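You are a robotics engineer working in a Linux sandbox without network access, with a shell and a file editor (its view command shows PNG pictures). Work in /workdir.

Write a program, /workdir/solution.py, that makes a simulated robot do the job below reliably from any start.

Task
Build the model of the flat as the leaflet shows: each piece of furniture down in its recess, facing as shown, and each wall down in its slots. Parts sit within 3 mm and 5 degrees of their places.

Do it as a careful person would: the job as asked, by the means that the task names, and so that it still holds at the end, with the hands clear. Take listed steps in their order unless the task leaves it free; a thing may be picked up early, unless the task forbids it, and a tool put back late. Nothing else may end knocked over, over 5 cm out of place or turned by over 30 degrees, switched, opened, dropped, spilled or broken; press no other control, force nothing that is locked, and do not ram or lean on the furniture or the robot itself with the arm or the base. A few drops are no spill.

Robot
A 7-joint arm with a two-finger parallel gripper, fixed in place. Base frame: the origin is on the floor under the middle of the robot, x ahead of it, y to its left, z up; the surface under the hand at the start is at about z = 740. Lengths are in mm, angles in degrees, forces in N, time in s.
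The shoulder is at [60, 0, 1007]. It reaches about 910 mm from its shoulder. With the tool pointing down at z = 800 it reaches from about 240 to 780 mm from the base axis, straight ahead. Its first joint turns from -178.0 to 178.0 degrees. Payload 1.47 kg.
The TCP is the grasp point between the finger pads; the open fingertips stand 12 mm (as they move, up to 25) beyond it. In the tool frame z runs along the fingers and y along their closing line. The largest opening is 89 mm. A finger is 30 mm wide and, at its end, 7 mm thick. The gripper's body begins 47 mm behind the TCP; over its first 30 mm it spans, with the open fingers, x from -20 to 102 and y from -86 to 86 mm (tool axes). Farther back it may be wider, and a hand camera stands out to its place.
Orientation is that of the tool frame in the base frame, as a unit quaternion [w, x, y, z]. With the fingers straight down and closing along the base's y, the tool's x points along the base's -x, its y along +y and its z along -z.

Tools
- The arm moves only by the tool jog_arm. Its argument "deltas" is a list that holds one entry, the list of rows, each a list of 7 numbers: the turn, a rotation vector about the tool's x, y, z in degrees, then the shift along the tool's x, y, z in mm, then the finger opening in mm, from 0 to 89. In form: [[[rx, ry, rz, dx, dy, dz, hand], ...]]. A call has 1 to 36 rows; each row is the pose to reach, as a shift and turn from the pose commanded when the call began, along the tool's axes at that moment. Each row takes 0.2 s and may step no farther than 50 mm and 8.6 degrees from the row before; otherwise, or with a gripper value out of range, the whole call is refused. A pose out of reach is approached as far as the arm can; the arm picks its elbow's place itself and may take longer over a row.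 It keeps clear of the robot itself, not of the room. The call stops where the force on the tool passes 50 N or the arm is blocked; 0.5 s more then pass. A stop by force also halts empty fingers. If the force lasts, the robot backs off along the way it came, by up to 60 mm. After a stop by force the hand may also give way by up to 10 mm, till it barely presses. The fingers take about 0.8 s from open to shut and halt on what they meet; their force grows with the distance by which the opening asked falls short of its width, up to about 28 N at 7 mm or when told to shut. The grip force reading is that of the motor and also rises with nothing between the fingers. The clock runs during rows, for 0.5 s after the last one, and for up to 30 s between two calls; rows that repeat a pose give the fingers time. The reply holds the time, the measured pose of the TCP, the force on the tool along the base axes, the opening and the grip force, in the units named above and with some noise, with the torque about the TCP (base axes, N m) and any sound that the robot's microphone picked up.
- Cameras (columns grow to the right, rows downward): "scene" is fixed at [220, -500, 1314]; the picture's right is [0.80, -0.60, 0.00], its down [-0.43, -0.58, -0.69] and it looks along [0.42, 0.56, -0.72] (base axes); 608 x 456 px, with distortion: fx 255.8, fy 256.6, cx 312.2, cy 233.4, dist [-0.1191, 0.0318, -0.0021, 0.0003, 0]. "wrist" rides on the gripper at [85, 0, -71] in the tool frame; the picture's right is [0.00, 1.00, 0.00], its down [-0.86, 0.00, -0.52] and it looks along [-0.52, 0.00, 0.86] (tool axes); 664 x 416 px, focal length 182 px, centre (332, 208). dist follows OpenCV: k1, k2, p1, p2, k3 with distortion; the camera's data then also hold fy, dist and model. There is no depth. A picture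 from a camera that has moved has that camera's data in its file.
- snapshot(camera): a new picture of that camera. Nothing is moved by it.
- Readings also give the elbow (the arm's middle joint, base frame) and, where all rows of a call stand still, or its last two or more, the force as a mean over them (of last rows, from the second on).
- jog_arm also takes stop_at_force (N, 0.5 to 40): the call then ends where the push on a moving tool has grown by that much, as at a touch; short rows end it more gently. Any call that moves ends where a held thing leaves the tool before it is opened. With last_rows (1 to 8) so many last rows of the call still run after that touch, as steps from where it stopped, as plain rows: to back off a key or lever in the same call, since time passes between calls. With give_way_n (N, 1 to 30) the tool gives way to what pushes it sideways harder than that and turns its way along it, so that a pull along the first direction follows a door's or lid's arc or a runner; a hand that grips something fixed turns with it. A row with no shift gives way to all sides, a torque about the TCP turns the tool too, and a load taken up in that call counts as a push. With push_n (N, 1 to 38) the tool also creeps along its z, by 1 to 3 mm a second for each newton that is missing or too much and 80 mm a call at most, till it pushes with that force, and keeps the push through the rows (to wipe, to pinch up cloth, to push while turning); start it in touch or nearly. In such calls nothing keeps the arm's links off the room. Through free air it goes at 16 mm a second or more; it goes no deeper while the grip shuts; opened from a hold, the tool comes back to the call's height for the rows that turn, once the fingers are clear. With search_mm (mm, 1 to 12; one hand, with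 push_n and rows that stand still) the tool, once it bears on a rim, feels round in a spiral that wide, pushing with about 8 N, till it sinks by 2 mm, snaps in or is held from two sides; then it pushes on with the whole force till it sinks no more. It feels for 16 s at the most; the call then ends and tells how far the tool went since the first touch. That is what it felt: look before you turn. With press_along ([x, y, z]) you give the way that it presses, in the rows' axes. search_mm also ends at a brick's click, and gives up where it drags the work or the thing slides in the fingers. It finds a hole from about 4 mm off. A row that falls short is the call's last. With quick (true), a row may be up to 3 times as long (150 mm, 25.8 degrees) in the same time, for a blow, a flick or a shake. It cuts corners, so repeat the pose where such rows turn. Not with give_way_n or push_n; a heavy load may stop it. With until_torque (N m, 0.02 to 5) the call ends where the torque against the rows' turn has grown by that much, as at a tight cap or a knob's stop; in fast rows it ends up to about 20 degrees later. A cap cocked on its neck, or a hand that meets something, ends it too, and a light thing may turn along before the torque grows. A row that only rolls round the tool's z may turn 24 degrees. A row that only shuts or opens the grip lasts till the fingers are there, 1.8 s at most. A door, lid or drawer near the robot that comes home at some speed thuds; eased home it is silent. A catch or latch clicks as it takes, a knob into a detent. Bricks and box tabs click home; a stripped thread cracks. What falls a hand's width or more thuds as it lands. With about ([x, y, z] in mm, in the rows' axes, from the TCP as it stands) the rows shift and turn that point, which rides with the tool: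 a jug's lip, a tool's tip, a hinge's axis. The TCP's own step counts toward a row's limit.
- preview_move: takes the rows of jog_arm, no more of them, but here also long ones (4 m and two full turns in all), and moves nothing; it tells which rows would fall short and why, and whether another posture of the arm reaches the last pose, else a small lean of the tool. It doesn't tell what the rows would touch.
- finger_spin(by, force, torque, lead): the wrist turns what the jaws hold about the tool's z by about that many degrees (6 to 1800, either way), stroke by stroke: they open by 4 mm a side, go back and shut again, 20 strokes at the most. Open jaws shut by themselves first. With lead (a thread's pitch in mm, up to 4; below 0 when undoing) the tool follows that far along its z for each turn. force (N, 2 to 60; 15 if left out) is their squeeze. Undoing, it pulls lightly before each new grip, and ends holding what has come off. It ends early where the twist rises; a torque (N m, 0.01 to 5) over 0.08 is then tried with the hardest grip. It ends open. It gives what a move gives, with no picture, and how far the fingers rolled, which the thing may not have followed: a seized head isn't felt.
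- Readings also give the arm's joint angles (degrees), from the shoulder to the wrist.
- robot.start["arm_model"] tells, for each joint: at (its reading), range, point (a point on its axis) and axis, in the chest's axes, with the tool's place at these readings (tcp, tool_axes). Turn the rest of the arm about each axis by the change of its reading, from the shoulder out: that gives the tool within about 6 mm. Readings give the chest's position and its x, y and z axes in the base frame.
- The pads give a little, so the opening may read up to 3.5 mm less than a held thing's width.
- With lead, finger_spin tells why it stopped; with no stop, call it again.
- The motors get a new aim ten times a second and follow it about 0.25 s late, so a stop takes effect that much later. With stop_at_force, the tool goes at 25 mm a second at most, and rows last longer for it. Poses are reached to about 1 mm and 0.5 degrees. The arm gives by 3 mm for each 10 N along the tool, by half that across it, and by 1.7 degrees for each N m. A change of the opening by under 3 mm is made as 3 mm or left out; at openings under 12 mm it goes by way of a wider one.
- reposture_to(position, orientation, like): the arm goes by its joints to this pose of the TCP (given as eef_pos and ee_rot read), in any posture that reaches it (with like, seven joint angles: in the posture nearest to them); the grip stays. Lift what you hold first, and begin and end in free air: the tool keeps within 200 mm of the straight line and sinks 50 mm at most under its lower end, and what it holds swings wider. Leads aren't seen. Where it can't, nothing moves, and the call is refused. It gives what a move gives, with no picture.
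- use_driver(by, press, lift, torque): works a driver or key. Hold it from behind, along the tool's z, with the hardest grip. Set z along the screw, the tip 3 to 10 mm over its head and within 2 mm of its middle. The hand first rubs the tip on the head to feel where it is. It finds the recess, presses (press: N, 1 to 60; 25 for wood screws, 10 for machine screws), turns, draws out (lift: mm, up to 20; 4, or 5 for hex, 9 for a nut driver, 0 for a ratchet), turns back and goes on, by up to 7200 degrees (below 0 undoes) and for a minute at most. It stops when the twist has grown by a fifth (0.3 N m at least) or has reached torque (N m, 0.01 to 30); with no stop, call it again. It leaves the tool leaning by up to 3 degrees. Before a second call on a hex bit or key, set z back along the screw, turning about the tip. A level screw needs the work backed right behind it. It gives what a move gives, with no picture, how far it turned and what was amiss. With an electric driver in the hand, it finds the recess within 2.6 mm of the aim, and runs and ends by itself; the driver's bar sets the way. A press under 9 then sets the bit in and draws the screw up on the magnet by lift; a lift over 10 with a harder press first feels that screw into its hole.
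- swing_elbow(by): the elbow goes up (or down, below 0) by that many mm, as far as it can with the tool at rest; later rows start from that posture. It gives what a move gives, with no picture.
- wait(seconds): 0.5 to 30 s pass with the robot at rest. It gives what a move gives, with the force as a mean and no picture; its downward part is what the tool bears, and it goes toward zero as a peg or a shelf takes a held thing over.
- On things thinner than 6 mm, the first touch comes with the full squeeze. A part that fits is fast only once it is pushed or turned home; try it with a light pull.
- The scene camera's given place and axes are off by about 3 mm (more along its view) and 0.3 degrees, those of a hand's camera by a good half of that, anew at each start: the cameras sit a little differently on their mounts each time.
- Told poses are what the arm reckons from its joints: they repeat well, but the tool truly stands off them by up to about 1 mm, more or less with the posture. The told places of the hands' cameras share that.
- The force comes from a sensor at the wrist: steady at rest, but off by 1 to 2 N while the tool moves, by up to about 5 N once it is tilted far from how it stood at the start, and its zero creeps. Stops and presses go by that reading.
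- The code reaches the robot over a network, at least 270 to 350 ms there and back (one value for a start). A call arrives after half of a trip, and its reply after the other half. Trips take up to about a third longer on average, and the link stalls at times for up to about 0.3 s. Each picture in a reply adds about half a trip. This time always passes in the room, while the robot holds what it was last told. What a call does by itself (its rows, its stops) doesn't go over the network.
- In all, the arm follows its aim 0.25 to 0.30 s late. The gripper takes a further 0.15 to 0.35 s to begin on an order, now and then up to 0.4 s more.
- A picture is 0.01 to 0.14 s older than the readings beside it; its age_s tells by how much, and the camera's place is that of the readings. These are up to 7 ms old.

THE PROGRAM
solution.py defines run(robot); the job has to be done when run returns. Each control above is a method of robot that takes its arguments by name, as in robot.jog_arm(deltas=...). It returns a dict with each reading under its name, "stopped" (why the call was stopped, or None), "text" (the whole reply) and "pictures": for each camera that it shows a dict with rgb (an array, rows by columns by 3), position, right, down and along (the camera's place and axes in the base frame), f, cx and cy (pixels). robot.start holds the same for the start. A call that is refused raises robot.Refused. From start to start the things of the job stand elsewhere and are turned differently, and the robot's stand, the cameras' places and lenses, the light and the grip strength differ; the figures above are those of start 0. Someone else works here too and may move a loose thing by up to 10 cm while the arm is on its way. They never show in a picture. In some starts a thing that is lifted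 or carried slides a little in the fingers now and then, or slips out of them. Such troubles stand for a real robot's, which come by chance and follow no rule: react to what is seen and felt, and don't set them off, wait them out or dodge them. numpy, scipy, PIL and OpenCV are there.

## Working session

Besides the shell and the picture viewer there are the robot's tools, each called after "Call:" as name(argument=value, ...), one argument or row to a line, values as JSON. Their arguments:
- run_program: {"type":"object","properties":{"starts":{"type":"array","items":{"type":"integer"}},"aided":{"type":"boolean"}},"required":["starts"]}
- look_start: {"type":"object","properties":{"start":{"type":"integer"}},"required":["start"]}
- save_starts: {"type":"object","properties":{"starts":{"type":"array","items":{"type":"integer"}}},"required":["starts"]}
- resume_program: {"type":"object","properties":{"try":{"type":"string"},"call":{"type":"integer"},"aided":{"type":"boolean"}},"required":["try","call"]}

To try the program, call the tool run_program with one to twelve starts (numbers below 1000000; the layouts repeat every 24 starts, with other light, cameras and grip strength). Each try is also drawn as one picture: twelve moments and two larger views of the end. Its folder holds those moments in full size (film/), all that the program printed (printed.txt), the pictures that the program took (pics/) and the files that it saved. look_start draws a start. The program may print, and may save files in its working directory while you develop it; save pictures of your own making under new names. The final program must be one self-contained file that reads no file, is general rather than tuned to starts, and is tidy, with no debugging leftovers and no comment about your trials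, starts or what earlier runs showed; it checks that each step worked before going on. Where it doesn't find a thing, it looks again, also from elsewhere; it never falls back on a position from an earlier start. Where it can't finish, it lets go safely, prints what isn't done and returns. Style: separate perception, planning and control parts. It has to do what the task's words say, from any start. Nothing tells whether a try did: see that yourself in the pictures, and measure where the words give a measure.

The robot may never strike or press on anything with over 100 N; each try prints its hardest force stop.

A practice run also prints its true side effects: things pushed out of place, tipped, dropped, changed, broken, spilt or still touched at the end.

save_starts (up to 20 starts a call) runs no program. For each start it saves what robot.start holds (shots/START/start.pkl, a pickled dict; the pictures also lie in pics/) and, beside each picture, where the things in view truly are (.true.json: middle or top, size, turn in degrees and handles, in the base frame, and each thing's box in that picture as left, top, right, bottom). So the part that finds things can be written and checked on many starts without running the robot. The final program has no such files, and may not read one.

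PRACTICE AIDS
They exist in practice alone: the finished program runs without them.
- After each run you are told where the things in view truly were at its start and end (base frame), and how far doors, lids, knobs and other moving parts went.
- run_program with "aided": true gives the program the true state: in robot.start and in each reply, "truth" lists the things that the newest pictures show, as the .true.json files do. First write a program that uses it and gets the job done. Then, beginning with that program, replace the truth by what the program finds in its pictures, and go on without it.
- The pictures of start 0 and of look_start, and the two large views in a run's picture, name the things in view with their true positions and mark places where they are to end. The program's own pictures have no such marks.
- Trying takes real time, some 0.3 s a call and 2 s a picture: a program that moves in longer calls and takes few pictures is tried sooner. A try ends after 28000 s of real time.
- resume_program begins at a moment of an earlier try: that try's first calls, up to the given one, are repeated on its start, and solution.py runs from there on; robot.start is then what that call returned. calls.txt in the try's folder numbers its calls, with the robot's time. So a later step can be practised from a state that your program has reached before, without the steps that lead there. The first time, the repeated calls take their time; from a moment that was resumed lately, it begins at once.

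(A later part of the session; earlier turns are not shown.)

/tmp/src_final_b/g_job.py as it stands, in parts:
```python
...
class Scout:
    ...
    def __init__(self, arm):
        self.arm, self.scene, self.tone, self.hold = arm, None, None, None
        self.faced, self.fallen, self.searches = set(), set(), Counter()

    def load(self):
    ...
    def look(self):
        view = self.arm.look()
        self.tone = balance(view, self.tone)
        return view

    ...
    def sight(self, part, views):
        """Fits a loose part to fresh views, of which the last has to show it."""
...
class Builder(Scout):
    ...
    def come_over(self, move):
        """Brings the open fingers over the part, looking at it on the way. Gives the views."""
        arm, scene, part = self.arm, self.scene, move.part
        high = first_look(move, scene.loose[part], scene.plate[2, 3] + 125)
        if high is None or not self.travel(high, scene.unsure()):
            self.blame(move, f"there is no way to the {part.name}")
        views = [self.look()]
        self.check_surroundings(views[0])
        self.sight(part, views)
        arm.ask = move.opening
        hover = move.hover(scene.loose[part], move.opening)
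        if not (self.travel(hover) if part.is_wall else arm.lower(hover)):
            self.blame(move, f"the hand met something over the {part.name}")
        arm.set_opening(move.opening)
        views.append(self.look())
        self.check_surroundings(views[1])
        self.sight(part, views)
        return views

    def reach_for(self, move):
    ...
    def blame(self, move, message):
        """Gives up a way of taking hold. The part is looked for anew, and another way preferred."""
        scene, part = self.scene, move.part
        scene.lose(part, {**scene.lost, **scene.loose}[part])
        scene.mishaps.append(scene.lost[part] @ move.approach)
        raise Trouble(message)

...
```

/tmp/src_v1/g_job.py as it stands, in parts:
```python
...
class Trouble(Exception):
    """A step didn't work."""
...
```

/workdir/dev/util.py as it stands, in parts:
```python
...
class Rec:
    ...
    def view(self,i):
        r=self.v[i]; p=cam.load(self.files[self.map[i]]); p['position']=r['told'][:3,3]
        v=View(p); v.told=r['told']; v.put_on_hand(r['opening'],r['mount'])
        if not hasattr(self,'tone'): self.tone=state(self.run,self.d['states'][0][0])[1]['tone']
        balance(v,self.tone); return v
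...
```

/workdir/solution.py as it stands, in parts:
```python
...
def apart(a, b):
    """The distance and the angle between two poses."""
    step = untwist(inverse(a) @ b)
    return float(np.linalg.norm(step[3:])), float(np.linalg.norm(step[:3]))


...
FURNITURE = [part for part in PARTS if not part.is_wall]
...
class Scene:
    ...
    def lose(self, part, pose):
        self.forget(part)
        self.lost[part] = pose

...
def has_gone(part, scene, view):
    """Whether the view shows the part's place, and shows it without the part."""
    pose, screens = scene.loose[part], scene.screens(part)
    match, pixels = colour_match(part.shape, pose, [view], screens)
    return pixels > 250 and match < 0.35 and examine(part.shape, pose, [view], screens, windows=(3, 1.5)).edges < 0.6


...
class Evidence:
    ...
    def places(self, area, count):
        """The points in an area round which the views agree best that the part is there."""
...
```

View /tmp/m.png

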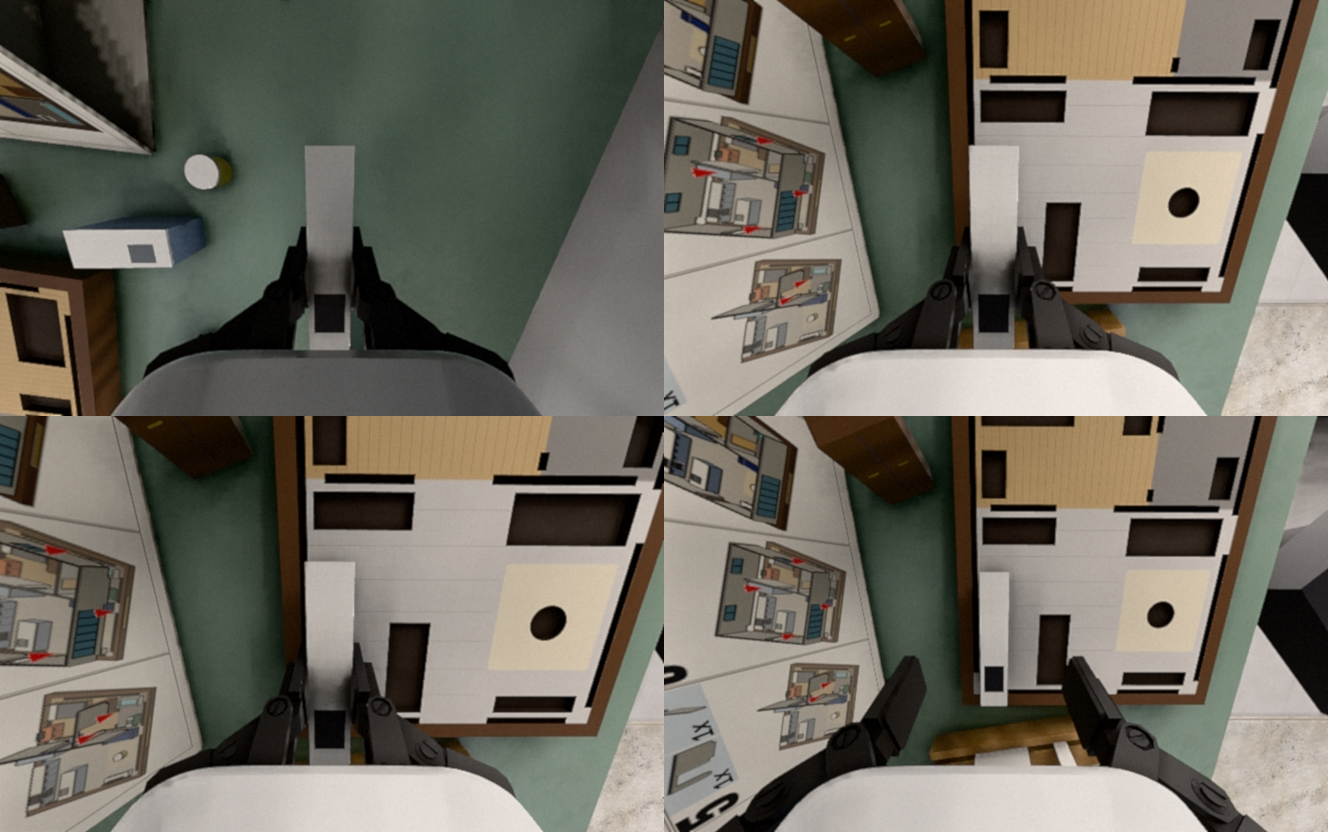

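```bash
cd /workdir; python - <<'E'
import cv2,numpy as np
ims=[cv2.imread(f'runs/067_start118/pics/{n}_wrist.png') for n in ('094','097')]
cv2.imwrite('/tmp/m.png',np.hstack(ims))
E
sed -n 212,290p src/g_job.py
```

```text
                del self.searches[part]
                return
        raise Trouble(f"the {part.name} isn't to be found")

    def sight(self, part, views):
        """Fits a loose part to fresh views, of which the last has to show it."""
        scene = self.scene
        pose, screens = scene.loose[part], scene.screens(part)
        if part.is_wall:
            sighting = examine(part.shape, pose, views, screens, STANDING, (10, 6, 4, 2, 1.5))
        elif scene.on_table(part, pose):
            sighting = examine(part.shape, pose, views[-1:], screens)
        else:
            sighting = examine(part.shape, pose, views, screens, NEARLY)
        log("  sight", untwist(inverse(scene.loose[part]) @ sighting.pose), sighting.edges, sighting.colours)
        if sighting.merit < 0.3 and sighting.edges < 0.7:
            scene.lose(part, pose)
            raise Trouble(f"the {part.name} isn't where it was")
        if len(views) > 1 and not (part.is_wall or part.handles or len(part.turns) > 1):
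            same, other = (examine(part.shape, spun(part.shape, sighting.pose, yaw), views, screens)
                           for yaw in (0, 180))
            log("  ways", same.score, other.score)
            sighting = other if other.score > same.score + 0.03 else sighting
        moved = displacement(part.shape, scene.loose[part], sighting.pose)
        scene.note(part, sighting.pose)
        if moved > 10:
            raise Trouble(f"the {part.name} isn't quite where it was")

    def check_surroundings(self, view):
        scene = self.scene
        gone = [part for part in FURNITURE if part in scene.loose and has_gone(part, scene, view)]
        for part in gone:
            scene.lose(part, scene.loose[part])
        if gone:
            raise Trouble(f"the {gone[0].name} has been moved")

    def confirm(self, part, views):
        """Whether the views show a part still seated. If not, the scene is put right."""
        scene = self.scene
        seat = scene.plate @ scene.seated[part]
        sighting, down = examine_seat(part, seat, views, scene)
        if sighting.pixels <= 200 or down and sighting.edges > 0.55:
            return True
        views = views[-3:] + self.look_round(carry(seat, part.shape.size[2] * UP), part)
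        sighting, down = examine_seat(part, seat, views, scene)
        if sighting.edges < 0.6:
            fallen = spot_fallen(part, carry(seat, part.shape.hull.centres[0]), seat, views, scene)
            if fallen and fallen.edges > sighting.edges + 0.12 and displacement(part.shape, fallen.pose, seat) > 8:
                sighting, down = fallen, False
        if not down:
            (scene.note if sighting.merit > 0.45 else scene.lose)(part, sighting.pose)
            self.fallen.add(part)
        return down

    def check_facing(self, part):
        """Tells the front of a plain cabinet, and which end is up, by its handles."""
        scene, (end, front, top), height = self.scene, part.shape.high, part.handles[0][1]
        plain = []
        for side in (-1, 1):
            pose = scene.loose[part]
            face = carry(pose, [[x, side * (front + 1), z] for x in (-end, end) for z in (height - 28, height + 8)])
            view = self.look_at(face, 170, squarely_from(side * pose[:3, 1]), part)
            if view is None:
                continue
            self.sight(part, [view])
            shown = handles_show(part, scene.loose[part], view, scene.screens(part))
            log("  handles", side, shown)
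            if shown is not None and shown[0] > 5:
                over = abs(shown[1] - (top - height)) < abs(shown[1] - height) and part in self.fallen
                pose = spun(part.shape, scene.loose[part], 180 * (side > 0))
                scene.note(part, pose @ shift(z=top) @ turn(y=180) if over else pose)
                self.faced.add(part)
                return
            if shown is not None and shown[0] < 3.5:
                plain.append(side)
        if len(plain) == 1 and part not in self.fallen:
            scene.note(part, spun(part.shape, scene.loose[part], 180 * (plain[0] < 0)))
            self.faced.add(part)
```

View /tmp/m.png

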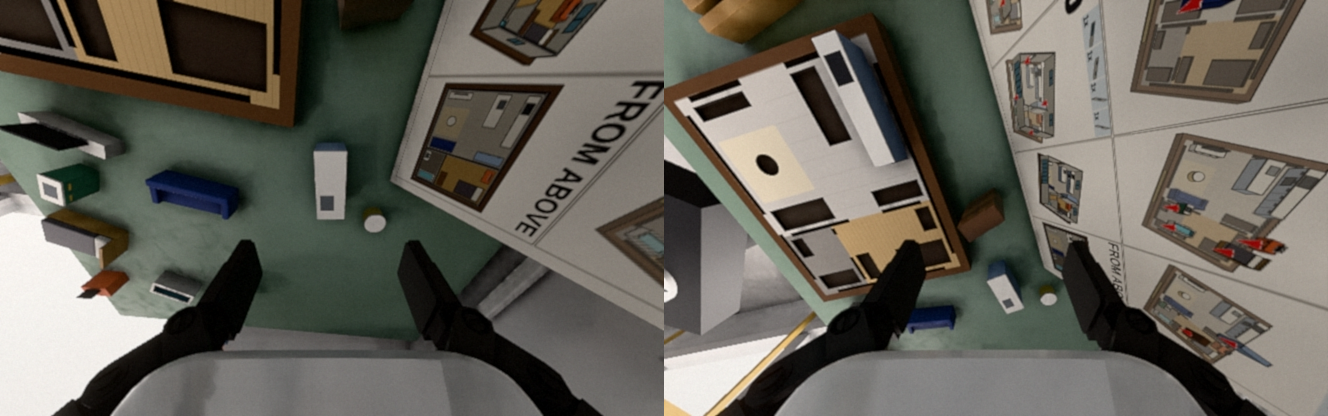

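```bash
cd /workdir; python - <<'E'
p='src/g_job.py'; s=open(p).read()
def rep(a,b):
    global s
    assert s.count(a)==1,(a,s.count(a)); s=s.replace(a,b)
rep('''        self.faced, self.fallen, self.searches = set(), set(), Counter()
''','''        self.faced, self.fallen, self.searches, self.alarms = set(), set(), Counter(), []
''')
rep('''        """Fits a loose part to fresh views, of which the last has to show it."""''',
    '''        """Fits a loose part to fresh views. Tells whether the last of them shows it."""''')
rep('''        if sighting.merit < 0.3 and sighting.edges < 0.7:
            scene.lose(part, pose)
            raise Trouble(f"the {part.name} isn't where it was")
''','''        if sighting.merit < 0.3 and sighting.edges < 0.7:
            return False
''')
rep('''            raise Trouble(f"the {part.name} isn't quite where it was")

    def check_surroundings(self, view):
        scene = self.scene
        gone = [part for part in FURNITURE if part in scene.loose and has_gone(part, scene, view)]
        for part in gone:
            scene.lose(part, scene.loose[part])
''','''            raise Trouble(f"the {part.name} isn't quite where it was")
        return True

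    def check_surroundings(self, view):
        """Looks for pieces that are gone. One that was missed from here, yet found in its place, is just hard to see."""
        scene = self.scene
        dim = [pose for pose, eye in self.alarms if np.linalg.norm(view.eye - eye) < 30]
        gone = [part for part in FURNITURE if part in scene.loose and has_gone(part, scene, view)
                and all(apart(scene.loose[part], pose)[0] > 5 for pose in dim)]
        for part in gone:
            self.alarms.append((scene.loose[part], view.eye))
            scene.lose(part, scene.loose[part])
''')
rep('''            if view is None:
                continue
            self.sight(part, [view])
''','''            if view is None or not self.sight(part, [view]):
                continue
''')
rep('''        views = [self.look()]
        self.check_surroundings(views[0])
        self.sight(part, views)
''','''        views = self.look_before(move, [])
''')
rep('''        views.append(self.look())
        self.check_surroundings(views[1])
        self.sight(part, views)
        return views
''','''        return self.look_before(move, views)

    def look_before(self, move, views):
        """The views with a new one, which shows the part and its neighbours in their places."""
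        views = views + [self.look()]
        self.check_surroundings(views[-1])
        if not self.sight(move.part, views):
            self.blame(move, f"the {move.part.name} isn't where it was")
        return views
''')
open(p,'w').write(s)
E
./build.sh final; python dev/lint.py; grep -n "def check_surroundings" -A14 solution.py; grep -n "def come_over" -A28 solution.py; grep -n "def check_facing" -A32 solution.py
```

```text
unused in places {'layer'}
undefined {'trouble'}
long [(2356, 121)] lines 2761
2355:    def check_surroundings(self, view):
2356-        """Looks for pieces that are gone. One that was missed from here, yet found in its place, is just hard to see."""
2357-        scene = self.scene
2358-        dim = [pose for pose, eye in self.alarms if np.linalg.norm(view.eye - eye) < 30]
2359-        gone = [part for part in FURNITURE if part in scene.loose and has_gone(part, scene, view)
2360-                and all(apart(scene.loose[part], pose)[0] > 5 for pose in dim)]
2361-        for part in gone:
2362-            self.alarms.append((scene.loose[part], view.eye))
2363-            scene.lose(part, scene.loose[part])
2364-        if gone:
2365-            raise Trouble(f"the {gone[0].name} has been moved")
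2366-
2367-    def confirm(self, part, views):
2368-        """Whether the views show a part still seated. If not, the scene is put right."""
2369-        scene = self.scene
2425:    def come_over(self, move):
2426-        """Brings the open fingers over the part, looking at it on the way. Gives the views."""
2427-        arm, scene, part = self.arm, self.scene, move.part
2428-        high = first_look(move, scene.loose[part], scene.plate[2, 3] + 125)
2429-        if high is None or not self.travel(high, scene.unsure()):
2430-            self.blame(move, f"there is no way to the {part.name}")
2431-        views = self.look_before(move, [])
2432-        arm.ask = move.opening
2433-        hover = move.hover(scene.loose[part], move.opening)
2434-        if not (self.travel(hover) if part.is_wall else arm.lower(hover)):
2435-            self.blame(move, f"the hand met something over the {part.name}")
2436-        arm.set_opening(move.opening)
2437-        return self.look_before(move, views)
2438-
2439-    def look_before(self, move, views):
2440-        """The views with a new one, which shows the part and its neighbours in their places."""
2441-        views = views + [self.look()]
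2442-        self.check_surroundings(views[-1])
2443-        if not self.sight(move.part, views):
2444-            self.blame(move, f"the {move.part.name} isn't where it was")
2445-        return views
2446-
2447-    def reach_for(self, move):
2448-        """Brings the open fingers round the part. Gives the views from the way there."""
2449-        arm, scene, part, views = self.arm, self.scene, move.part, []
2450-        if move.rescues_wall:
2451-            arm.set_opening(move.opening)
2452-            hover = move.hover(scene.loose[part], move.opening)
2453-            if not self.attempt(self.travel, hover) or apart(arm.aim, hover)[0] > 1:
2385:    def check_facing(self, part):
2386-        """Tells the front of a plain cabinet, and which end is up, by its handles."""
2387-        scene, (end, front, top), height = self.scene, part.shape.high, part.handles[0][1]
2388-        plain = []
2389-        for side in (-1, 1):
2390-            pose = scene.loose[part]
2391-            face = carry(pose, [[x, side * (front + 1), z] for x in (-end, end) for z in (height - 28, height + 8)])
2392-            view = self.look_at(face, 170, squarely_from(side * pose[:3, 1]), part)
2393-            if view is None or not self.sight(part, [view]):
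2394-                continue
2395-            shown = handles_show(part, scene.loose[part], view, scene.screens(part))
2396-            if shown is not None and shown[0] > 5:
2397-                over = abs(shown[1] - (top - height)) < abs(shown[1] - height) and part in self.fallen
2398-                pose = spun(part.shape, scene.loose[part], 180 * (side > 0))
2399-                scene.note(part, pose @ shift(z=top) @ turn(y=180) if over else pose)
2400-                self.faced.add(part)
2401-                return
2402-            if shown is not None and shown[0] < 3.5:
2403-                plain.append(side)
2404-        if len(plain) == 1 and part not in self.fallen:
2405-            scene.note(part, spun(part.shape, scene.loose[part], 180 * (plain[0] < 0)))
2406-            self.faced.add(part)
2407-
2408-
2409-# ======================================================================================
2410-# The job: handling the parts
2411-# ======================================================================================
2412-
2413-ATTEMPTS, SEARCHES = 16, 3
2414-HOVER = 8.0
2415-NUDGES = [(0, 0), (0, 0), (1.5, 0), (-1.5, 0), (0, 1.2), (0, -1.2), (3, 0), (-3, 0)]
2416-
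2417-
```

```bash
cd /workdir; sed -i 's/"""Looks for pieces that are gone. One that was missed from here, yet found in its place, is just hard to see."""/"""Looks for pieces that are gone. One that was missed from here but found in its place is just dim."""/' src/g_job.py; ./build.sh final; python dev/lint.py; cp solution.py /tmp/solution_final_c.py; rm -rf /tmp/src_final_c; cp -r src /tmp/src_final_c
```

```text
unused in places {'layer'}
undefined {'trouble'}
long [] lines 2761
```

Call:
resume_program(
  try="067_start118",
  call=1,
  aided=false,
)

```text
start 118: the program ran to its end; ended at 957 s after 520 calls; force stops 0; side effects: none; picture: runs/068_start118/film.png
truly, at the start (base frame, mm): model sofa middle [577.0, 191.0, 757.0], turned 38.0 degrees; model coffee table middle [740.0, 356.0, 751.0], turned 162.0 degrees; model tv unit middle [459.0, 145.0, 765.0], turned 28.0 degrees; model bed middle [527.0, -2.0, 760.0], turned -67.0 degrees; model bathtub middle [670.0, -6.0, 754.0], turned -162.0 degrees; model washstand middle [482.0, 86.0, 760.0], turned 112.0 degrees; model desk middle [590.0, -89.0, 765.0], turned 48.0 degrees; model kitchen island middle [656.0, 342.0, 761.0], turned -35.0 degrees; model kitchen counter middle [802.0, 255.0, 761.0], turned 55.0 degrees; model larder middle [734.0, 67.0, 783.0], turned -32.0 degrees; model wardrobe middle [550.0, 455.0, 781.0], turned -116.0 degrees; model long inner wall middle [221.0, 603.0, 798.0], turned 54.0 degrees; model short inner wall middle [253.0, 580.0, 798.0], turned 54.0 degrees; model entrance wall middle [155.0, 650.0, 798.0], turned 54.0 degrees; model side wall middle [188.0, 626.0, 798.0], turned 54.0 degrees; model back wall middle [90.0, 696.0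, 798.0], turned 54.0 degrees
truly, at the end (base frame, mm): model sofa middle [325.0, 311.0, 778.0], turned -135.0 degrees; model coffee table middle [271.0, 363.0, 773.0], turned 57.0 degrees; model tv unit middle [217.0, 411.0, 786.0], turned 45.0 degrees; model bed middle [506.0, 333.0, 781.0], turned -45.0 degrees; model bathtub middle [400.0, 216.0, 775.0], turned -135.0 degrees; model washstand middle [335.0, 249.0, 781.0], turned 135.0 degrees; model desk middle [484.0, 396.0, 786.0], turned -45.0 degrees; model kitchen island middle [321.0, 469.0, 782.0], turned 135.0 degrees; model kitchen counter middle [380.0, 499.0, 782.0], turned -45.0 degrees; model larder middle [434.0, 412.0, 804.0], turned -135.0 degrees; model wardrobe middle [437.0, 267.0, 802.0], turned 135.0 degrees; model long inner wall middle [391.0, 342.0, 805.0], turned 45.0 degrees; model short inner wall middle [405.0, 271.0, 805.0], turned -45.0 degrees; model entrance wall middle [258.0, 475.0, 805.0], turned 45.0 degrees; model side wall middle [475.0, 258.0, 805.0], turned 45.0 degrees; model back wall middle [454.0, 453.0, 805.0], turned -45.0 degrees
Setback: the wardrobe has been moved
The flat is built.
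```

Call:
run_program(
  starts=[127,128,129,130,131,132,133,134,135,137,138,139],
  aided=false,
)

```text
start 127: the program ran to its end; ended at 964 s after 514 calls; force stops 0; side effects: none; picture: runs/069_start127/film.png
truly, at the start (base frame, mm): model sofa middle [510.0, 95.0, 757.0], turned 24.0 degrees; model coffee table middle [746.0, 130.0, 751.0], turned 104.0 degrees; model tv unit middle [704.0, 71.0, 765.0], turned -162.0 degrees; model bed middle [614.0, 164.0, 760.0], turned 42.0 degrees; model bathtub middle [824.0, -20.0, 754.0], turned 83.0 degrees; model washstand middle [718.0, 343.0, 760.0], turned -19.0 degrees; model desk middle [758.0, 14.0, 765.0], turned 59.0 degrees; model kitchen island middle [372.0, 168.0, 761.0], turned -31.0 degrees; model kitchen counter middle [819.0, 245.0, 761.0], turned -153.0 degrees; model larder middle [697.0, 247.0, 783.0], turned -81.0 degrees; model wardrobe middle [792.0, 72.0, 781.0], turned -123.0 degrees; model long inner wall middle [256.0, 576.0, 798.0], turned 48.0 degrees; model short inner wall middle [286.0, 550.0, 798.0], turned 48.0 degrees; model entrance wall middle [196.0, 629.0, 798.0], turned 48.0 degrees; model side wall middle [226.0, 603.0, 798.0], turned 48.0 degrees; model back wall middle [137.0, 682.0, 798.0], turned 48.0 degrees
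truly, at the end (base frame, mm): model sofa middle [395.0, 311.0, 778.0], turned -135.0 degrees; model coffee table middle [342.0, 362.0, 773.0], turned 104.0 degrees; model tv unit middle [287.0, 410.0, 786.0], turned 45.0 degrees; model bed middle [577.0, 333.0, 781.0], turned -45.0 degrees; model bathtub middle [471.0, 217.0, 775.0], turned 45.0 degrees; model washstand middle [405.0, 249.0, 781.0], turned 135.0 degrees; model desk middle [555.0, 396.0, 786.0], turned -45.0 degrees; model kitchen island middle [391.0, 469.0, 782.0], turned 135.0 degrees; model kitchen counter middle [450.0, 499.0, 782.0], turned -45.0 degrees; model larder middle [504.0, 413.0, 804.0], turned -135.0 degrees; model wardrobe middle [507.0, 268.0, 802.0], turned 135.0 degrees; model long inner wall middle [462.0, 342.0, 805.0], turned 45.0 degrees; model short inner wall middle [475.0, 271.0, 805.0], turned -45.0 degrees; model entrance wall middle [329.0, 475.0, 805.0], turned 45.0 degrees; model side wall middle [546.0, 258.0, 805.0], turned 45.0 degrees; model back wall middle [524.0, 453.0, 805.0], turned -45.0 degrees
Setback: the desk isn't where it was
The flat is built.

start 128: the program ran to its end; ended at 1128 s after 598 calls; force stops 0; side effects: none; picture: runs/069_start128/film.png
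truly, at the start (base frame, mm): model sofa middle [353.0, -230.0, 757.0], turned -83.0 degrees; model coffee table middle [657.0, 53.0, 751.0], turned 39.0 degrees; model tv unit middle [700.0, -228.0, 765.0], turned -89.0 degrees; model bed middle [572.0, -472.0, 760.0], turned 109.0 degrees; model bathtub middle [440.0, -472.0, 754.0], turned 179.0 degrees; model washstand middle [282.0, -212.0, 760.0], turned -42.0 degrees; model desk middle [409.0, -358.0, 765.0], turned -51.0 degrees; model kitchen island middle [472.0, -209.0, 761.0], turned 29.0 degrees; model kitchen counter middle [602.0, -192.0, 761.0], turned -146.0 degrees; model larder middle [535.0, -302.0, 783.0], turned 42.0 degrees; model wardrobe middle [572.0, -378.0, 781.0], turned 58.0 degrees; model long inner wall middle [520.0, 351.0, 798.0], turned -9.0 degrees; model short inner wall middle [514.0, 312.0, 798.0], turned -9.0 degrees; model entrance wall middle [533.0, 430.0, 798.0], turned -9.0 degrees; model side wall middle [526.0, 391.0, 798.0], turned -9.0 degrees; model back wall middle [545.0, 509.0, 798.0], turned -9.0 degrees
truly, at the end (base frame, mm): model sofa middle [399.0, 40.0, 778.0], turned -180.0 degrees; model coffee table middle [399.0, 115.0, 773.0], turned 39.0 degrees; model tv unit middle [393.0, 187.0, 786.0], turned 0.0 degrees; model bed middle [544.0, -72.0, 781.0], turned -90.0 degrees; model bathtub middle [386.0, -80.0, 775.0], turned -180.0 degrees; model washstand middle [363.0, -10.0, 781.0], turned 90.0 degrees; model desk middle [572.0, -12.0, 786.0], turned -91.0 degrees; model kitchen island middle [508.0, 155.0, 782.0], turned 90.0 degrees; model kitchen counter middle [571.0, 135.0, 782.0], turned -90.0 degrees; model larder middle [548.0, 35.0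, 804.0], turned 180.0 degrees; model wardrobe middle [448.0, -69.0, 802.0], turned 90.0 degrees; model long inner wall middle [469.0, 15.0, 805.0], turned 0.0 degrees; model short inner wall middle [428.0, -44.0, 805.0], turned -90.0 degrees; model entrance wall middle [468.0, 203.0, 805.0], turned 0.0 degrees; model side wall middle [468.0, -103.0, 805.0], turned 180.0 degrees; model back wall middle [591.0, 50.0, 805.0], turned -90.0 degrees
Setback: the bed has been moved
Setback: the part slipped out of the fingers
Setback: the entrance wall doesn't sit well in the fingers
The flat is built.

start 129: the program ran to its end; ended at 10645 s after 4279 calls; force stops 1, the hardest at 60 N; side effects: none; picture: runs/069_start129/film.png
truly, at the start (base frame, mm): model sofa middle [459.0, -404.0, 757.0], turned -11.0 degrees; model coffee table middle [388.0, -496.0, 751.0], turned -120.0 degrees; model tv unit middle [564.0, -518.0, 765.0], turned -39.0 degrees; model bed middle [567.0, -359.0, 760.0], turned -100.0 degrees; model bathtub middle [544.0, -286.0, 754.0], turned 166.0 degrees; model washstand middle [819.0, -303.0, 760.0], turned -149.0 degrees; model desk middle [543.0, -432.0, 765.0], turned 17.0 degrees; model kitchen island middle [749.0, -105.0, 761.0], turned 93.0 degrees; model kitchen counter middle [806.0, -405.0, 761.0], turned 29.0 degrees; model larder middle [674.0, -350.0, 783.0], turned 124.0 degrees; model wardrobe middle [456.0, -490.0, 781.0], turned -34.0 degrees; model long inner wall middle [658.0, 229.0, 798.0], turned 18.0 degrees; model short inner wall middle [670.0, 191.0, 798.0], turned 18.0 degrees; model entrance wall middle [632.0, 305.0, 798.0], turned 18.0 degrees; model side wall middle [645.0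, 267.0, 798.0], turned 18.0 degrees; model back wall middle [607.0, 381.0, 798.0], turned 18.0 degrees
truly, at the end (base frame, mm): model sofa middle [499.0, -60.0, 778.0], turned 180.0 degrees; model coffee table middle [498.0, 14.0, 773.0], turned -114.0 degrees; model tv unit middle [493.0, 87.0, 786.0], turned 0.0 degrees; model bed middle [644.0, -172.0, 781.0], turned -90.0 degrees; model bathtub middle [486.0, -180.0, 775.0], turned 180.0 degrees; model washstand middle [463.0, -111.0, 781.0], turned 90.0 degrees; model desk middle [672.0, -112.0, 786.0], turned -90.0 degrees; model kitchen island middle [608.0, 55.0, 782.0], turned 90.0 degrees; model kitchen counter middle [671.0, 35.0, 782.0], turned -90.0 degrees; model larder middle [648.0, -65.0, 804.0], turned -180.0 degrees; model wardrobe middle [548.0, -170.0, 802.0], turned 90.0 degrees; model long inner wall middle [569.0, -85.0, 805.0], turned 0.0 degrees; model short inner wall middle [528.0, -144.0, 805.0], turned -90.0 degrees; model entrance wall middle [567.0, 103.0, 805.0], turned 0.0 degrees; model side wall middle [568.0, -203.0, 805.0], turned 0.0 degrees; model back wall middle [414.0, 411.0, 798.0], turned 1.0 degrees
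Setback: the part slipped out of the fingers
Setback: the fingers missed the balcony wall
Setback: the arm stopped on its way: stopped in row 6: the force on the tool passed its limit at 60 N (the readings are from after the stop); the commanded pose is now the measured one
Setback: the fingers missed the balcony wall
Setback: the balcony wall isn't to be found
Setback: the part slipped out of the fingers
Setback: the part slipped out of the fingers
Setback: the balcony wall isn't to be found
Not in place: balcony wall, back wall

start 130: the program ran to its end; ended at 1156 s after 612 calls; force stops 0; side effects: none; picture: runs/069_start130/film.png
truly, at the start (base frame, mm): model sofa middle [382.0, -159.0, 757.0], turned -7.0 degrees; model coffee table middle [648.0, -105.0, 751.0], turned -117.0 degrees; model tv unit middle [289.0, -134.0, 765.0], turned 100.0 degrees; model bed middle [344.0, -268.0, 760.0], turned -64.0 degrees; model bathtub middle [354.0, -472.0, 754.0], turned 123.0 degrees; model washstand middle [628.0, -359.0, 760.0], turned 47.0 degrees; model desk middle [452.0, -222.0, 765.0], turned -38.0 degrees; model kitchen island middle [367.0, -365.0, 761.0], turned 170.0 degrees; model kitchen counter middle [731.0, -313.0, 761.0], turned -115.0 degrees; model larder middle [519.0, -425.0, 783.0], turned 14.0 degrees; model wardrobe middle [516.0, -152.0, 781.0], turned -2.0 degrees; model long inner wall middle [561.0, 343.0, 798.0], turned 21.0 degrees; model short inner wall middle [575.0, 306.0, 798.0], turned 21.0 degrees; model entrance wall middle [532.0, 418.0, 798.0], turned 21.0 degrees; model side wall middle [546.0, 380.0, 798.0], turned 21.0 degrees; model back wall middle [503.0, 492.0, 798.0], turned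 21.0 degrees
truly, at the end (base frame, mm): model sofa middle [399.0, 40.0, 778.0], turned -180.0 degrees; model coffee table middle [398.0, 115.0, 773.0], turned -87.0 degrees; model tv unit middle [394.0, 187.0, 786.0], turned 0.0 degrees; model bed middle [543.0, -72.0, 781.0], turned -90.0 degrees; model bathtub middle [386.0, -80.0, 775.0], turned 180.0 degrees; model washstand middle [363.0, -10.0, 781.0], turned 90.0 degrees; model desk middle [572.0, -12.0, 786.0], turned -90.0 degrees; model kitchen island middle [508.0, 156.0, 782.0], turned 90.0 degrees; model kitchen counter middle [571.0, 135.0, 782.0], turned -90.0 degrees; model larder middle [549.0, 35.0, 804.0], turned 180.0 degrees; model wardrobe middle [448.0, -69.0, 802.0], turned 90.0 degrees; model long inner wall middle [468.0, 15.0, 805.0], turned 0.0 degrees; model short inner wall middle [428.0, -44.0, 805.0], turned -90.0 degrees; model entrance wall middle [468.0, 203.0, 805.0], turned 0.0 degrees; model side wall middle [468.0, -103.0, 805.0], turned 0.0 degrees; model back wall middle [591.0, 50.0, 805.0], turned 90.0 degrees
Setback: the part slipped out of the fingers
Setback: the bathtub has been moved
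The flat is built.

start 131: the program ran to its end; ended at 944 s after 507 calls; force stops 0; side effects: none; picture: runs/069_start131/film.png
truly, at the start (base frame, mm): model sofa middle [449.0, -194.0, 757.0], turned 115.0 degrees; model coffee table middle [615.0, -261.0, 751.0], turned -157.0 degrees; model tv unit middle [577.0, -132.0, 765.0], turned 53.0 degrees; model bed middle [709.0, -188.0, 760.0], turned 52.0 degrees; model bathtub middle [361.0, -277.0, 754.0], turned 92.0 degrees; model washstand middle [403.0, -386.0, 760.0], turned 116.0 degrees; model desk middle [717.0, -62.0, 765.0], turned 3.0 degrees; model kitchen island middle [686.0, -362.0, 761.0], turned 7.0 degrees; model kitchen counter middle [363.0, -160.0, 761.0], turned 84.0 degrees; model larder middle [527.0, -403.0, 783.0], turned 80.0 degrees; model wardrobe middle [452.0, -322.0, 781.0], turned -127.0 degrees; model long inner wall middle [506.0, 398.0, 798.0], turned -2.0 degrees; model short inner wall middle [504.0, 358.0, 798.0], turned -2.0 degrees; model entrance wall middle [508.0, 478.0, 798.0], turned -2.0 degrees; model side wall middle [507.0, 438.0, 798.0], turned -2.0 degrees; model back wall middle [510.0, 558.0, 798.0], turned -2.0 degrees
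truly, at the end (base frame, mm): model sofa middle [449.0, 90.0, 778.0], turned 180.0 degrees; model coffee table middle [448.0, 165.0, 773.0], turned 23.0 degrees; model tv unit middle [443.0, 237.0, 786.0], turned 0.0 degrees; model bed middle [593.0, -22.0, 781.0], turned -90.0 degrees; model bathtub middle [436.0, -30.0, 775.0], turned 180.0 degrees; model washstand middle [413.0, 40.0, 781.0], turned 90.0 degrees; model desk middle [622.0, 38.0, 786.0], turned -90.0 degrees; model kitchen island middle [558.0, 205.0, 782.0], turned 90.0 degrees; model kitchen counter middle [621.0, 185.0, 782.0], turned -90.0 degrees; model larder middle [598.0, 85.0, 804.0], turned -180.0 degrees; model wardrobe middle [498.0, -19.0, 802.0], turned 90.0 degrees; model long inner wall middle [518.0, 65.0, 805.0], turned 0.0 degrees; model short inner wall middle [478.0, 6.0, 805.0], turned -90.0 degrees; model entrance wall middle [518.0, 253.0, 805.0], turned 0.0 degrees; model side wall middle [518.0, -53.0, 805.0], turned 0.0 degrees; model back wall middle [641.0, 100.0, 805.0], turned -90.0 degrees
The flat is built.

start 132: the program ran to its end; ended at 1076 s after 556 calls; force stops 0; side effects: none; picture: runs/069_start132/film.png
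truly, at the start (base frame, mm): model sofa middle [286.0, -86.0, 757.0], turned 87.0 degrees; model coffee table middle [431.0, -177.0, 751.0], turned 46.0 degrees; model tv unit middle [502.0, -203.0, 765.0], turned -47.0 degrees; model bed middle [279.0, -416.0, 760.0], turned -176.0 degrees; model bathtub middle [501.0, -452.0, 754.0], turned -30.0 degrees; model washstand middle [664.0, -146.0, 760.0], turned -6.0 degrees; model desk middle [435.0, -257.0, 765.0], turned -116.0 degrees; model kitchen island middle [410.0, -345.0, 761.0], turned 156.0 degrees; model kitchen counter middle [648.0, -345.0, 761.0], turned -26.0 degrees; model larder middle [673.0, 19.0, 783.0], turned 122.0 degrees; model wardrobe middle [306.0, -194.0, 781.0], turned -68.0 degrees; model long inner wall middle [444.0, 314.0, 798.0], turned -11.0 degrees; model short inner wall middle [436.0, 275.0, 798.0], turned -11.0 degrees; model entrance wall middle [460.0, 393.0, 798.0], turned -11.0 degrees; model side wall middle [452.0, 353.0, 798.0], turned -11.0 degrees; model back wall middle [475.0, 471.0, 798.0], turned -11.0 degrees
truly, at the end (base frame, mm): model sofa middle [399.0, 40.0, 778.0], turned 180.0 degrees; model coffee table middle [399.0, 115.0, 773.0], turned 46.0 degrees; model tv unit middle [393.0, 187.0, 786.0], turned 0.0 degrees; model bed middle [543.0, -72.0, 781.0], turned -90.0 degrees; model bathtub middle [386.0, -80.0, 775.0], turned 0.0 degrees; model washstand middle [363.0, -10.0, 781.0], turned 90.0 degrees; model desk middle [572.0, -12.0, 786.0], turned -90.0 degrees; model kitchen island middle [508.0, 155.0, 782.0], turned 90.0 degrees; model kitchen counter middle [571.0, 135.0, 782.0], turned -90.0 degrees; model larder middle [548.0,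 35.0, 804.0], turned -180.0 degrees; model wardrobe middle [448.0, -69.0, 802.0], turned 90.0 degrees; model long inner wall middle [469.0, 15.0, 805.0], turned 0.0 degrees; model short inner wall middle [428.0, -44.0, 805.0], turned -90.0 degrees; model entrance wall middle [469.0, 203.0, 805.0], turned 0.0 degrees; model side wall middle [468.0, -103.0, 805.0], turned 180.0 degrees; model back wall middle [591.0, 50.0, 805.0], turned -90.0 degrees
Setback: the part slipped out of the fingers
Setback: the part slipped out of the fingers
The flat is built.

start 133: the program ran to its end; ended at 1058 s after 561 calls; force stops 0; side effects: none; picture: runs/069_start133/film.png
truly, at the start (base frame, mm): model sofa middle [371.0, 109.0, 757.0], turned 133.0 degrees; model coffee table middle [621.0, 65.0, 751.0], turned 51.0 degrees; model tv unit middle [482.0, 133.0, 765.0], turned 47.0 degrees; model bed middle [773.0, 310.0, 760.0], turned 144.0 degrees; model bathtub middle [784.0, 67.0, 754.0], turned -146.0 degrees; model washstand middle [597.0, -86.0, 760.0], turned 4.0 degrees; model desk middle [770.0, 167.0, 765.0], turned 22.0 degrees; model kitchen island middle [537.0, 222.0, 761.0], turned -138.0 degrees; model kitchen counter middle [689.0, 124.0, 761.0], turned 157.0 degrees; model larder middle [617.0, 219.0, 783.0], turned -114.0 degrees; model wardrobe middle [571.0, 96.0, 781.0], turned 14.0 degrees; model long inner wall middle [165.0, 567.0, 798.0], turned 53.0 degrees; model short inner wall middle [197.0, 543.0, 798.0], turned 53.0 degrees; model entrance wall middle [100.0, 614.0, 798.0], turned 53.0 degrees; model side wall middle [133.0, 590.0, 798.0], turned 53.0 degrees; model back wall middle [36.0, 662.0, 798.0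], turned 53.0 degrees
truly, at the end (base frame, mm): model sofa middle [325.0, 310.0, 778.0], turned -135.0 degrees; model coffee table middle [271.0, 363.0, 773.0], turned 169.0 degrees; model tv unit middle [217.0, 411.0, 786.0], turned 45.0 degrees; model bed middle [505.0, 333.0, 781.0], turned -45.0 degrees; model bathtub middle [400.0, 217.0, 775.0], turned 45.0 degrees; model washstand middle [335.0, 249.0, 781.0], turned 135.0 degrees; model desk middle [484.0, 397.0, 786.0], turned -45.0 degrees; model kitchen island middle [321.0, 469.0, 782.0], turned 135.0 degrees; model kitchen counter middle [379.0, 500.0, 782.0], turned -45.0 degrees; model larder middle [434.0, 413.0, 804.0], turned -135.0 degrees; model wardrobe middle [436.0, 268.0, 802.0], turned 135.0 degrees; model long inner wall middle [391.0, 342.0, 805.0], turned 45.0 degrees; model short inner wall middle [405.0, 271.0, 805.0], turned -45.0 degrees; model entrance wall middle [259.0, 475.0, 805.0], turned 45.0 degrees; model side wall middle [475.0, 258.0, 805.0], turned -135.0 degrees; model back wall middle [454.0, 453.0, 805.0], turned -45.0 degrees
Setback: the bathtub has been moved
The flat is built.

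start 134: the program ran to its end; ended at 950 s after 512 calls; force stops 0; side effects: none; picture: runs/069_start134/film.png
truly, at the start (base frame, mm): model sofa middle [392.0, -242.0, 757.0], turned -12.0 degrees; model coffee table middle [616.0, -497.0, 751.0], turned -133.0 degrees; model tv unit middle [376.0, -316.0, 765.0], turned 157.0 degrees; model bed middle [445.0, -514.0, 760.0], turned -158.0 degrees; model bathtub middle [400.0, -388.0, 754.0], turned -95.0 degrees; model washstand middle [671.0, -383.0, 760.0], turned -115.0 degrees; model desk middle [309.0, -503.0, 765.0], turned -140.0 degrees; model kitchen island middle [664.0, -162.0, 761.0], turned -117.0 degrees; model kitchen counter middle [522.0, -385.0, 761.0], turned -78.0 degrees; model larder middle [683.0, -293.0, 783.0], turned -30.0 degrees; model wardrobe middle [516.0, -256.0, 781.0], turned 113.0 degrees; model long inner wall middle [560.0, 265.0, 798.0], turned 12.0 degrees; model short inner wall middle [569.0, 226.0, 798.0], turned 12.0 degrees; model entrance wall middle [543.0, 343.0, 798.0], turned 12.0 degrees; model side wall middle [552.0, 304.0, 798.0], turned 12.0 degrees; model back wall middle [526.0, 422.0, 798.0], turned 12.0 degrees
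truly, at the end (base frame, mm): model sofa middle [399.0, -10.0, 778.0], turned 180.0 degrees; model coffee table middle [398.0, 65.0, 773.0], turned -133.0 degrees; model tv unit middle [393.0, 137.0, 786.0], turned 0.0 degrees; model bed middle [543.0, -122.0, 781.0], turned -90.0 degrees; model bathtub middle [386.0, -130.0, 775.0], turned 180.0 degrees; model washstand middle [363.0, -60.0, 781.0], turned 90.0 degrees; model desk middle [572.0, -62.0, 786.0], turned -90.0 degrees; model kitchen island middle [508.0, 105.0, 782.0], turned 90.0 degrees; model kitchen counter middle [571.0, 85.0, 782.0], turned -90.0 degrees; model larder middle [548.0, -15.0, 804.0], turned -180.0 degrees; model wardrobe middle [448.0, -119.0, 802.0], turned 90.0 degrees; model long inner wall middle [468.0, -35.0, 805.0], turned 0.0 degrees; model short inner wall middle [428.0, -94.0, 805.0], turned -90.0 degrees; model entrance wall middle [468.0, 153.0, 805.0], turned 0.0 degrees; model side wall middle [468.0, -153.0, 805.0], turned 0.0 degrees; model back wall middle [591.0, 0.0, 805.0], turned 90.0 degrees
The flat is built.

start 135: the program ran to its end; ended at 982 s after 532 calls; force stops 0; side effects: none; picture: runs/069_start135/film.png
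truly, at the start (base frame, mm): model sofa middle [683.0, 265.0, 757.0], turned 126.0 degrees; model coffee table middle [433.0, 189.0, 751.0], turned 67.0 degrees; model tv unit middle [538.0, 48.0, 765.0], turned 42.0 degrees; model bed middle [736.0, 60.0, 760.0], turned -163.0 degrees; model bathtub middle [541.0, 130.0, 754.0], turned -160.0 degrees; model washstand middle [623.0, 393.0, 760.0], turned -153.0 degrees; model desk middle [720.0, 175.0, 765.0], turned 2.0 degrees; model kitchen island middle [255.0, 280.0, 761.0], turned -44.0 degrees; model kitchen counter middle [624.0, 223.0, 761.0], turned -26.0 degrees; model larder middle [539.0, 515.0, 783.0], turned 151.0 degrees; model wardrobe middle [513.0, 271.0, 781.0], turned 4.0 degrees; model long inner wall middle [184.0, 648.0, 798.0], turned 53.0 degrees; model short inner wall middle [216.0, 623.0, 798.0], turned 53.0 degrees; model entrance wall middle [120.0, 696.0, 798.0], turned 53.0 degrees; model side wall middle [152.0, 672.0, 798.0], turned 53.0 degrees; model back wall middle [57.0, 745.0, 798.0], turned 53.0 degrees
truly, at the end (base frame, mm): model sofa middle [325.0, 381.0, 778.0], turned -135.0 degrees; model coffee table middle [271.0, 434.0, 773.0], turned -145.0 degrees; model tv unit middle [217.0, 481.0, 786.0], turned 45.0 degrees; model bed middle [506.0, 404.0, 781.0], turned -45.0 degrees; model bathtub middle [400.0, 288.0, 775.0], turned -135.0 degrees; model washstand middle [335.0, 320.0, 781.0], turned 135.0 degrees; model desk middle [484.0, 467.0, 786.0], turned -45.0 degrees; model kitchen island middle [320.0, 540.0, 782.0], turned 135.0 degrees; model kitchen counter middle [380.0, 570.0, 782.0], turned -45.0 degrees; model larder middle [434.0, 484.0, 804.0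], turned -135.0 degrees; model wardrobe middle [436.0, 339.0, 802.0], turned 135.0 degrees; model long inner wall middle [391.0, 412.0, 805.0], turned 45.0 degrees; model short inner wall middle [405.0, 342.0, 805.0], turned -45.0 degrees; model entrance wall middle [258.0, 545.0, 805.0], turned 45.0 degrees; model side wall middle [475.0, 329.0, 805.0], turned -135.0 degrees; model back wall middle [454.0, 524.0, 805.0], turned -45.0 degrees
The flat is built.

start 137: the program ran to its end; ended at 1076 s after 576 calls; force stops 0; side effects: none; picture: runs/069_start137/film.png
truly, at the start (base frame, mm): model sofa middle [729.0, 168.0, 757.0], turned 126.0 degrees; model coffee table middle [583.0, 417.0, 751.0], turned -7.0 degrees; model tv unit middle [700.0, -69.0, 765.0], turned 104.0 degrees; model bed middle [536.0, 20.0, 760.0], turned -89.0 degrees; model bathtub middle [891.0, 155.0, 754.0], turned -97.0 degrees; model washstand middle [781.0, 60.0, 760.0], turned 72.0 degrees; model desk middle [610.0, -110.0, 765.0], turned -98.0 degrees; model kitchen island middle [591.0, 203.0, 761.0], turned 41.0 degrees; model kitchen counter middle [661.0, 336.0, 761.0], turned 136.0 degrees; model larder middle [756.0, 255.0, 783.0], turned 93.0 degrees; model wardrobe middle [710.0, 32.0, 781.0], turned -53.0 degrees; model long inner wall middle [244.0, 559.0, 798.0], turned 56.0 degrees; model short inner wall middle [277.0, 537.0, 798.0], turned 56.0 degrees; model entrance wall middle [178.0, 604.0, 798.0], turned 56.0 degrees; model side wall middle [211.0, 582.0, 798.0], turned 56.0 degrees; model back wall middle [112.0, 649.0, 798.0], turned 56.0 degrees
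truly, at the end (base frame, mm): model sofa middle [359.0, 275.0, 778.0], turned -135.0 degrees; model coffee table middle [306.0, 327.0, 773.0], turned -7.0 degrees; model tv unit middle [252.0, 375.0, 786.0], turned 45.0 degrees; model bed middle [541.0, 298.0, 781.0], turned -45.0 degrees; model bathtub middle [436.0, 181.0, 775.0], turned 45.0 degrees; model washstand middle [370.0, 214.0, 781.0], turned 135.0 degrees; model desk middle [519.0, 360.0, 786.0], turned -45.0 degrees; model kitchen island middle [356.0, 434.0, 782.0], turned 135.0 degrees; model kitchen counter middle [415.0, 464.0, 782.0], turned -45.0 degrees; model larder middle [469.0, 377.0, 804.0], turned -135.0 degrees; model wardrobe middle [471.0, 233.0, 802.0], turned 135.0 degrees; model long inner wall middle [427.0, 307.0, 805.0], turned 45.0 degrees; model short inner wall middle [440.0, 236.0, 805.0], turned -45.0 degrees; model entrance wall middle [294.0, 440.0, 805.0], turned 45.0 degrees; model side wall middle [510.0, 223.0, 805.0], turned 45.0 degrees; model back wall middle [488.0, 418.0, 805.0], turned -45.0 degrees
Setback: the part slipped out of the fingers
Setback: the wardrobe has been moved
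The flat is built.

start 138: the program ran to its end; ended at 1823 s after 937 calls; force stops 0; side effects: none; picture: runs/069_start138/film.png
truly, at the start (base frame, mm): model sofa middle [322.0, -129.0, 757.0], turned -34.0 degrees; model coffee table middle [491.0, -357.0, 751.0], turned 23.0 degrees; model tv unit middle [658.0, -242.0, 765.0], turned 107.0 degrees; model bed middle [405.0, -446.0, 760.0], turned -169.0 degrees; model bathtub middle [346.0, -226.0, 754.0], turned 170.0 degrees; model washstand middle [600.0, -356.0, 760.0], turned 124.0 degrees; model desk middle [447.0, -244.0, 765.0], turned 36.0 degrees; model kitchen island middle [664.0, -11.0, 761.0], turned 91.0 degrees; model kitchen counter middle [299.0, -369.0, 761.0], turned -73.0 degrees; model larder middle [572.0, -146.0, 783.0], turned -122.0 degrees; model wardrobe middle [562.0, -228.0, 781.0], turned -161.0 degrees; model long inner wall middle [498.0, 400.0, 798.0], turned -13.0 degrees; model short inner wall middle [489.0, 361.0, 798.0], turned -13.0 degrees; model entrance wall middle [516.0, 478.0, 798.0], turned -13.0 degrees; model side wall middle [507.0, 439.0, 798.0], turned -13.0 degrees; model back wall middle [534.0, 556.0, 798.0], turned -13.0 degrees
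truly, at the end (base frame, mm): model sofa middle [399.0, 90.0, 778.0], turned 180.0 degrees; model coffee table middle [398.0, 164.0, 773.0], turned 37.0 degrees; model tv unit middle [393.0, 237.0, 786.0], turned 0.0 degrees; model bed middle [543.0, -22.0, 781.0], turned -90.0 degrees; model bathtub middle [386.0, -30.0, 775.0], turned 0.0 degrees; model washstand middle [363.0, 40.0, 781.0], turned 90.0 degrees; model desk middle [572.0, 38.0, 786.0], turned -90.0 degrees; model kitchen island middle [508.0, 205.0, 782.0], turned 90.0 degrees; model kitchen counter middle [571.0, 185.0, 782.0], turned -90.0 degrees; model larder middle [548.0, 85.0, 804.0], turned 180.0 degrees; model wardrobe middle [448.0, -19.0, 802.0], turned 90.0 degrees; model long inner wall middle [469.0, 65.0, 805.0], turned 0.0 degrees; model short inner wall middle [428.0, 6.0, 805.0], turned -90.0 degrees; model entrance wall middle [468.0, 253.0, 805.0], turned 0.0 degrees; model side wall middle [468.0, -53.0, 805.0], turned 180.0 degrees; model back wall middle [591.0, 99.0, 805.0], turned -90.0 degrees
Setback: the part slipped out of the fingers
Setback: the part slipped out of the fingers
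Setback: the part slipped out of the fingers
Setback: the long inner wall doesn't sit well in the fingers
Setback: the short inner wall doesn't sit well in the fingers
Setback: the part slipped out of the fingers
Setback: the arm stopped on its way: out of reach
The flat is built.

start 139: the program ran to its end; ended at 1064 s after 551 calls; force stops 0; side effects: none; picture: runs/069_start139/film.png
truly, at the start (base frame, mm): model sofa middle [407.0, -179.0, 757.0], turned 8.0 degrees; model coffee table middle [378.0, -493.0, 751.0], turned -105.0 degrees; model tv unit middle [289.0, -173.0, 765.0], turned -72.0 degrees; model bed middle [368.0, -288.0, 760.0], turned 42.0 degrees; model bathtub middle [310.0, -449.0, 754.0], turned 109.0 degrees; model washstand middle [499.0, -453.0, 760.0], turned 57.0 degrees; model desk middle [713.0, -249.0, 765.0], turned 35.0 degrees; model kitchen island middle [516.0, -188.0, 761.0], turned -152.0 degrees; model kitchen counter middle [563.0, -339.0, 761.0], turned 61.0 degrees; model larder middle [597.0, -217.0, 783.0], turned -85.0 degrees; model wardrobe middle [475.0, -304.0, 781.0], turned 99.0 degrees; model long inner wall middle [541.0, 337.0, 798.0], turned -3.0 degrees; model short inner wall middle [538.0, 298.0, 798.0], turned -3.0 degrees; model entrance wall middle [545.0, 417.0, 798.0], turned -3.0 degrees; model side wall middle [543.0, 377.0, 798.0], turned -3.0 degrees; model back wall middle [550.0, 497.0, 798.0], turned -3.0 degrees
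truly, at the end (base frame, mm): model sofa middle [399.0, 40.0, 778.0], turned -180.0 degrees; model coffee table middle [398.0, 115.0, 773.0], turned 75.0 degrees; model tv unit middle [393.0, 187.0, 786.0], turned 0.0 degrees; model bed middle [543.0, -72.0, 781.0], turned -91.0 degrees; model bathtub middle [386.0, -80.0, 775.0], turned 180.0 degrees; model washstand middle [363.0, -10.0, 781.0], turned 90.0 degrees; model desk middle [572.0, -12.0, 786.0], turned -90.0 degrees; model kitchen island middle [508.0, 155.0, 782.0], turned 90.0 degrees; model kitchen counter middle [571.0, 135.0, 782.0], turned -90.0 degrees; model larder middle [548.0, 35.0, 804.0], turned -180.0 degrees; model wardrobe middle [448.0, -69.0, 802.0], turned 90.0 degrees; model long inner wall middle [468.0, 15.0, 805.0], turned 0.0 degrees; model short inner wall middle [428.0, -44.0, 805.0], turned -90.0 degrees; model entrance wall middle [468.0, 203.0, 805.0], turned 0.0 degrees; model side wall middle [468.0, -103.0, 805.0], turned 180.0 degrees; model back wall middle [591.0, 50.0, 805.0], turned -90.0 degrees
Setback: the bed has been moved
The flat is built.
```

```bash
cd /workdir; cmp solution.py /tmp/solution_final_c.py && echo same; cat runs/069_start129/printed.txt; ls runs/069_start129/film; awk '{print $1,$2,$4}' runs/069_start129/calls.txt | awk 'NR%100==0{printf "%s:%s ", $1,$2}'; ls runs/069_start129/pics | wc -l
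```

```text
same
Setback: the part slipped out of the fingers
Setback: the fingers missed the balcony wall
Setback: the arm stopped on its way: stopped in row 6: the force on the tool passed its limit at 60 N (the readings are from after the stop); the commanded pose is now the measured one
Setback: the fingers missed the balcony wall
Setback: the balcony wall isn't to be found
Setback: the part slipped out of the fingers
Setback: the part slipped out of the fingers
Setback: the balcony wall isn't to be found
Not in place: balcony wall, back wall
00_0s.png
01_129s.png
02_505s.png
03_953s.png
04_1502s.png
05_2866s.png
06_3532s.png
07_4817s.png
08_5918s.png
09_7289s.png
10_9942s.png
11_10645s.png
100:229.2 200:411.0 300:603.3 400:778.2 500:961.4 600:1131.4 700:1437.1 800:1698.7 900:1898.3 1000:2152.2 1100:2406.8 1200:2685.8 1300:2977.2 1400:3221.6 1500:3457.3 1600:3695.3 1700:3962.6 1800:4216.4 1900:4467.0 2000:4748.7 2100:5026.1 2200:5263.7 2300:5510.6 2400:5766.9 2500:6027.7 2600:6294.8 2700:6562.9 2800:6864.9 2900:7127.8 3000:7394.2 3100:7614.2 3200:7876.8 3300:8142.9 3400:8370.0 3500:8631.5 3600:8900.2 3700:9167.9 3800:9434.0 3900:9671.8 4000:9940.7 4100:10206.5 4200:10480.7 2010
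```

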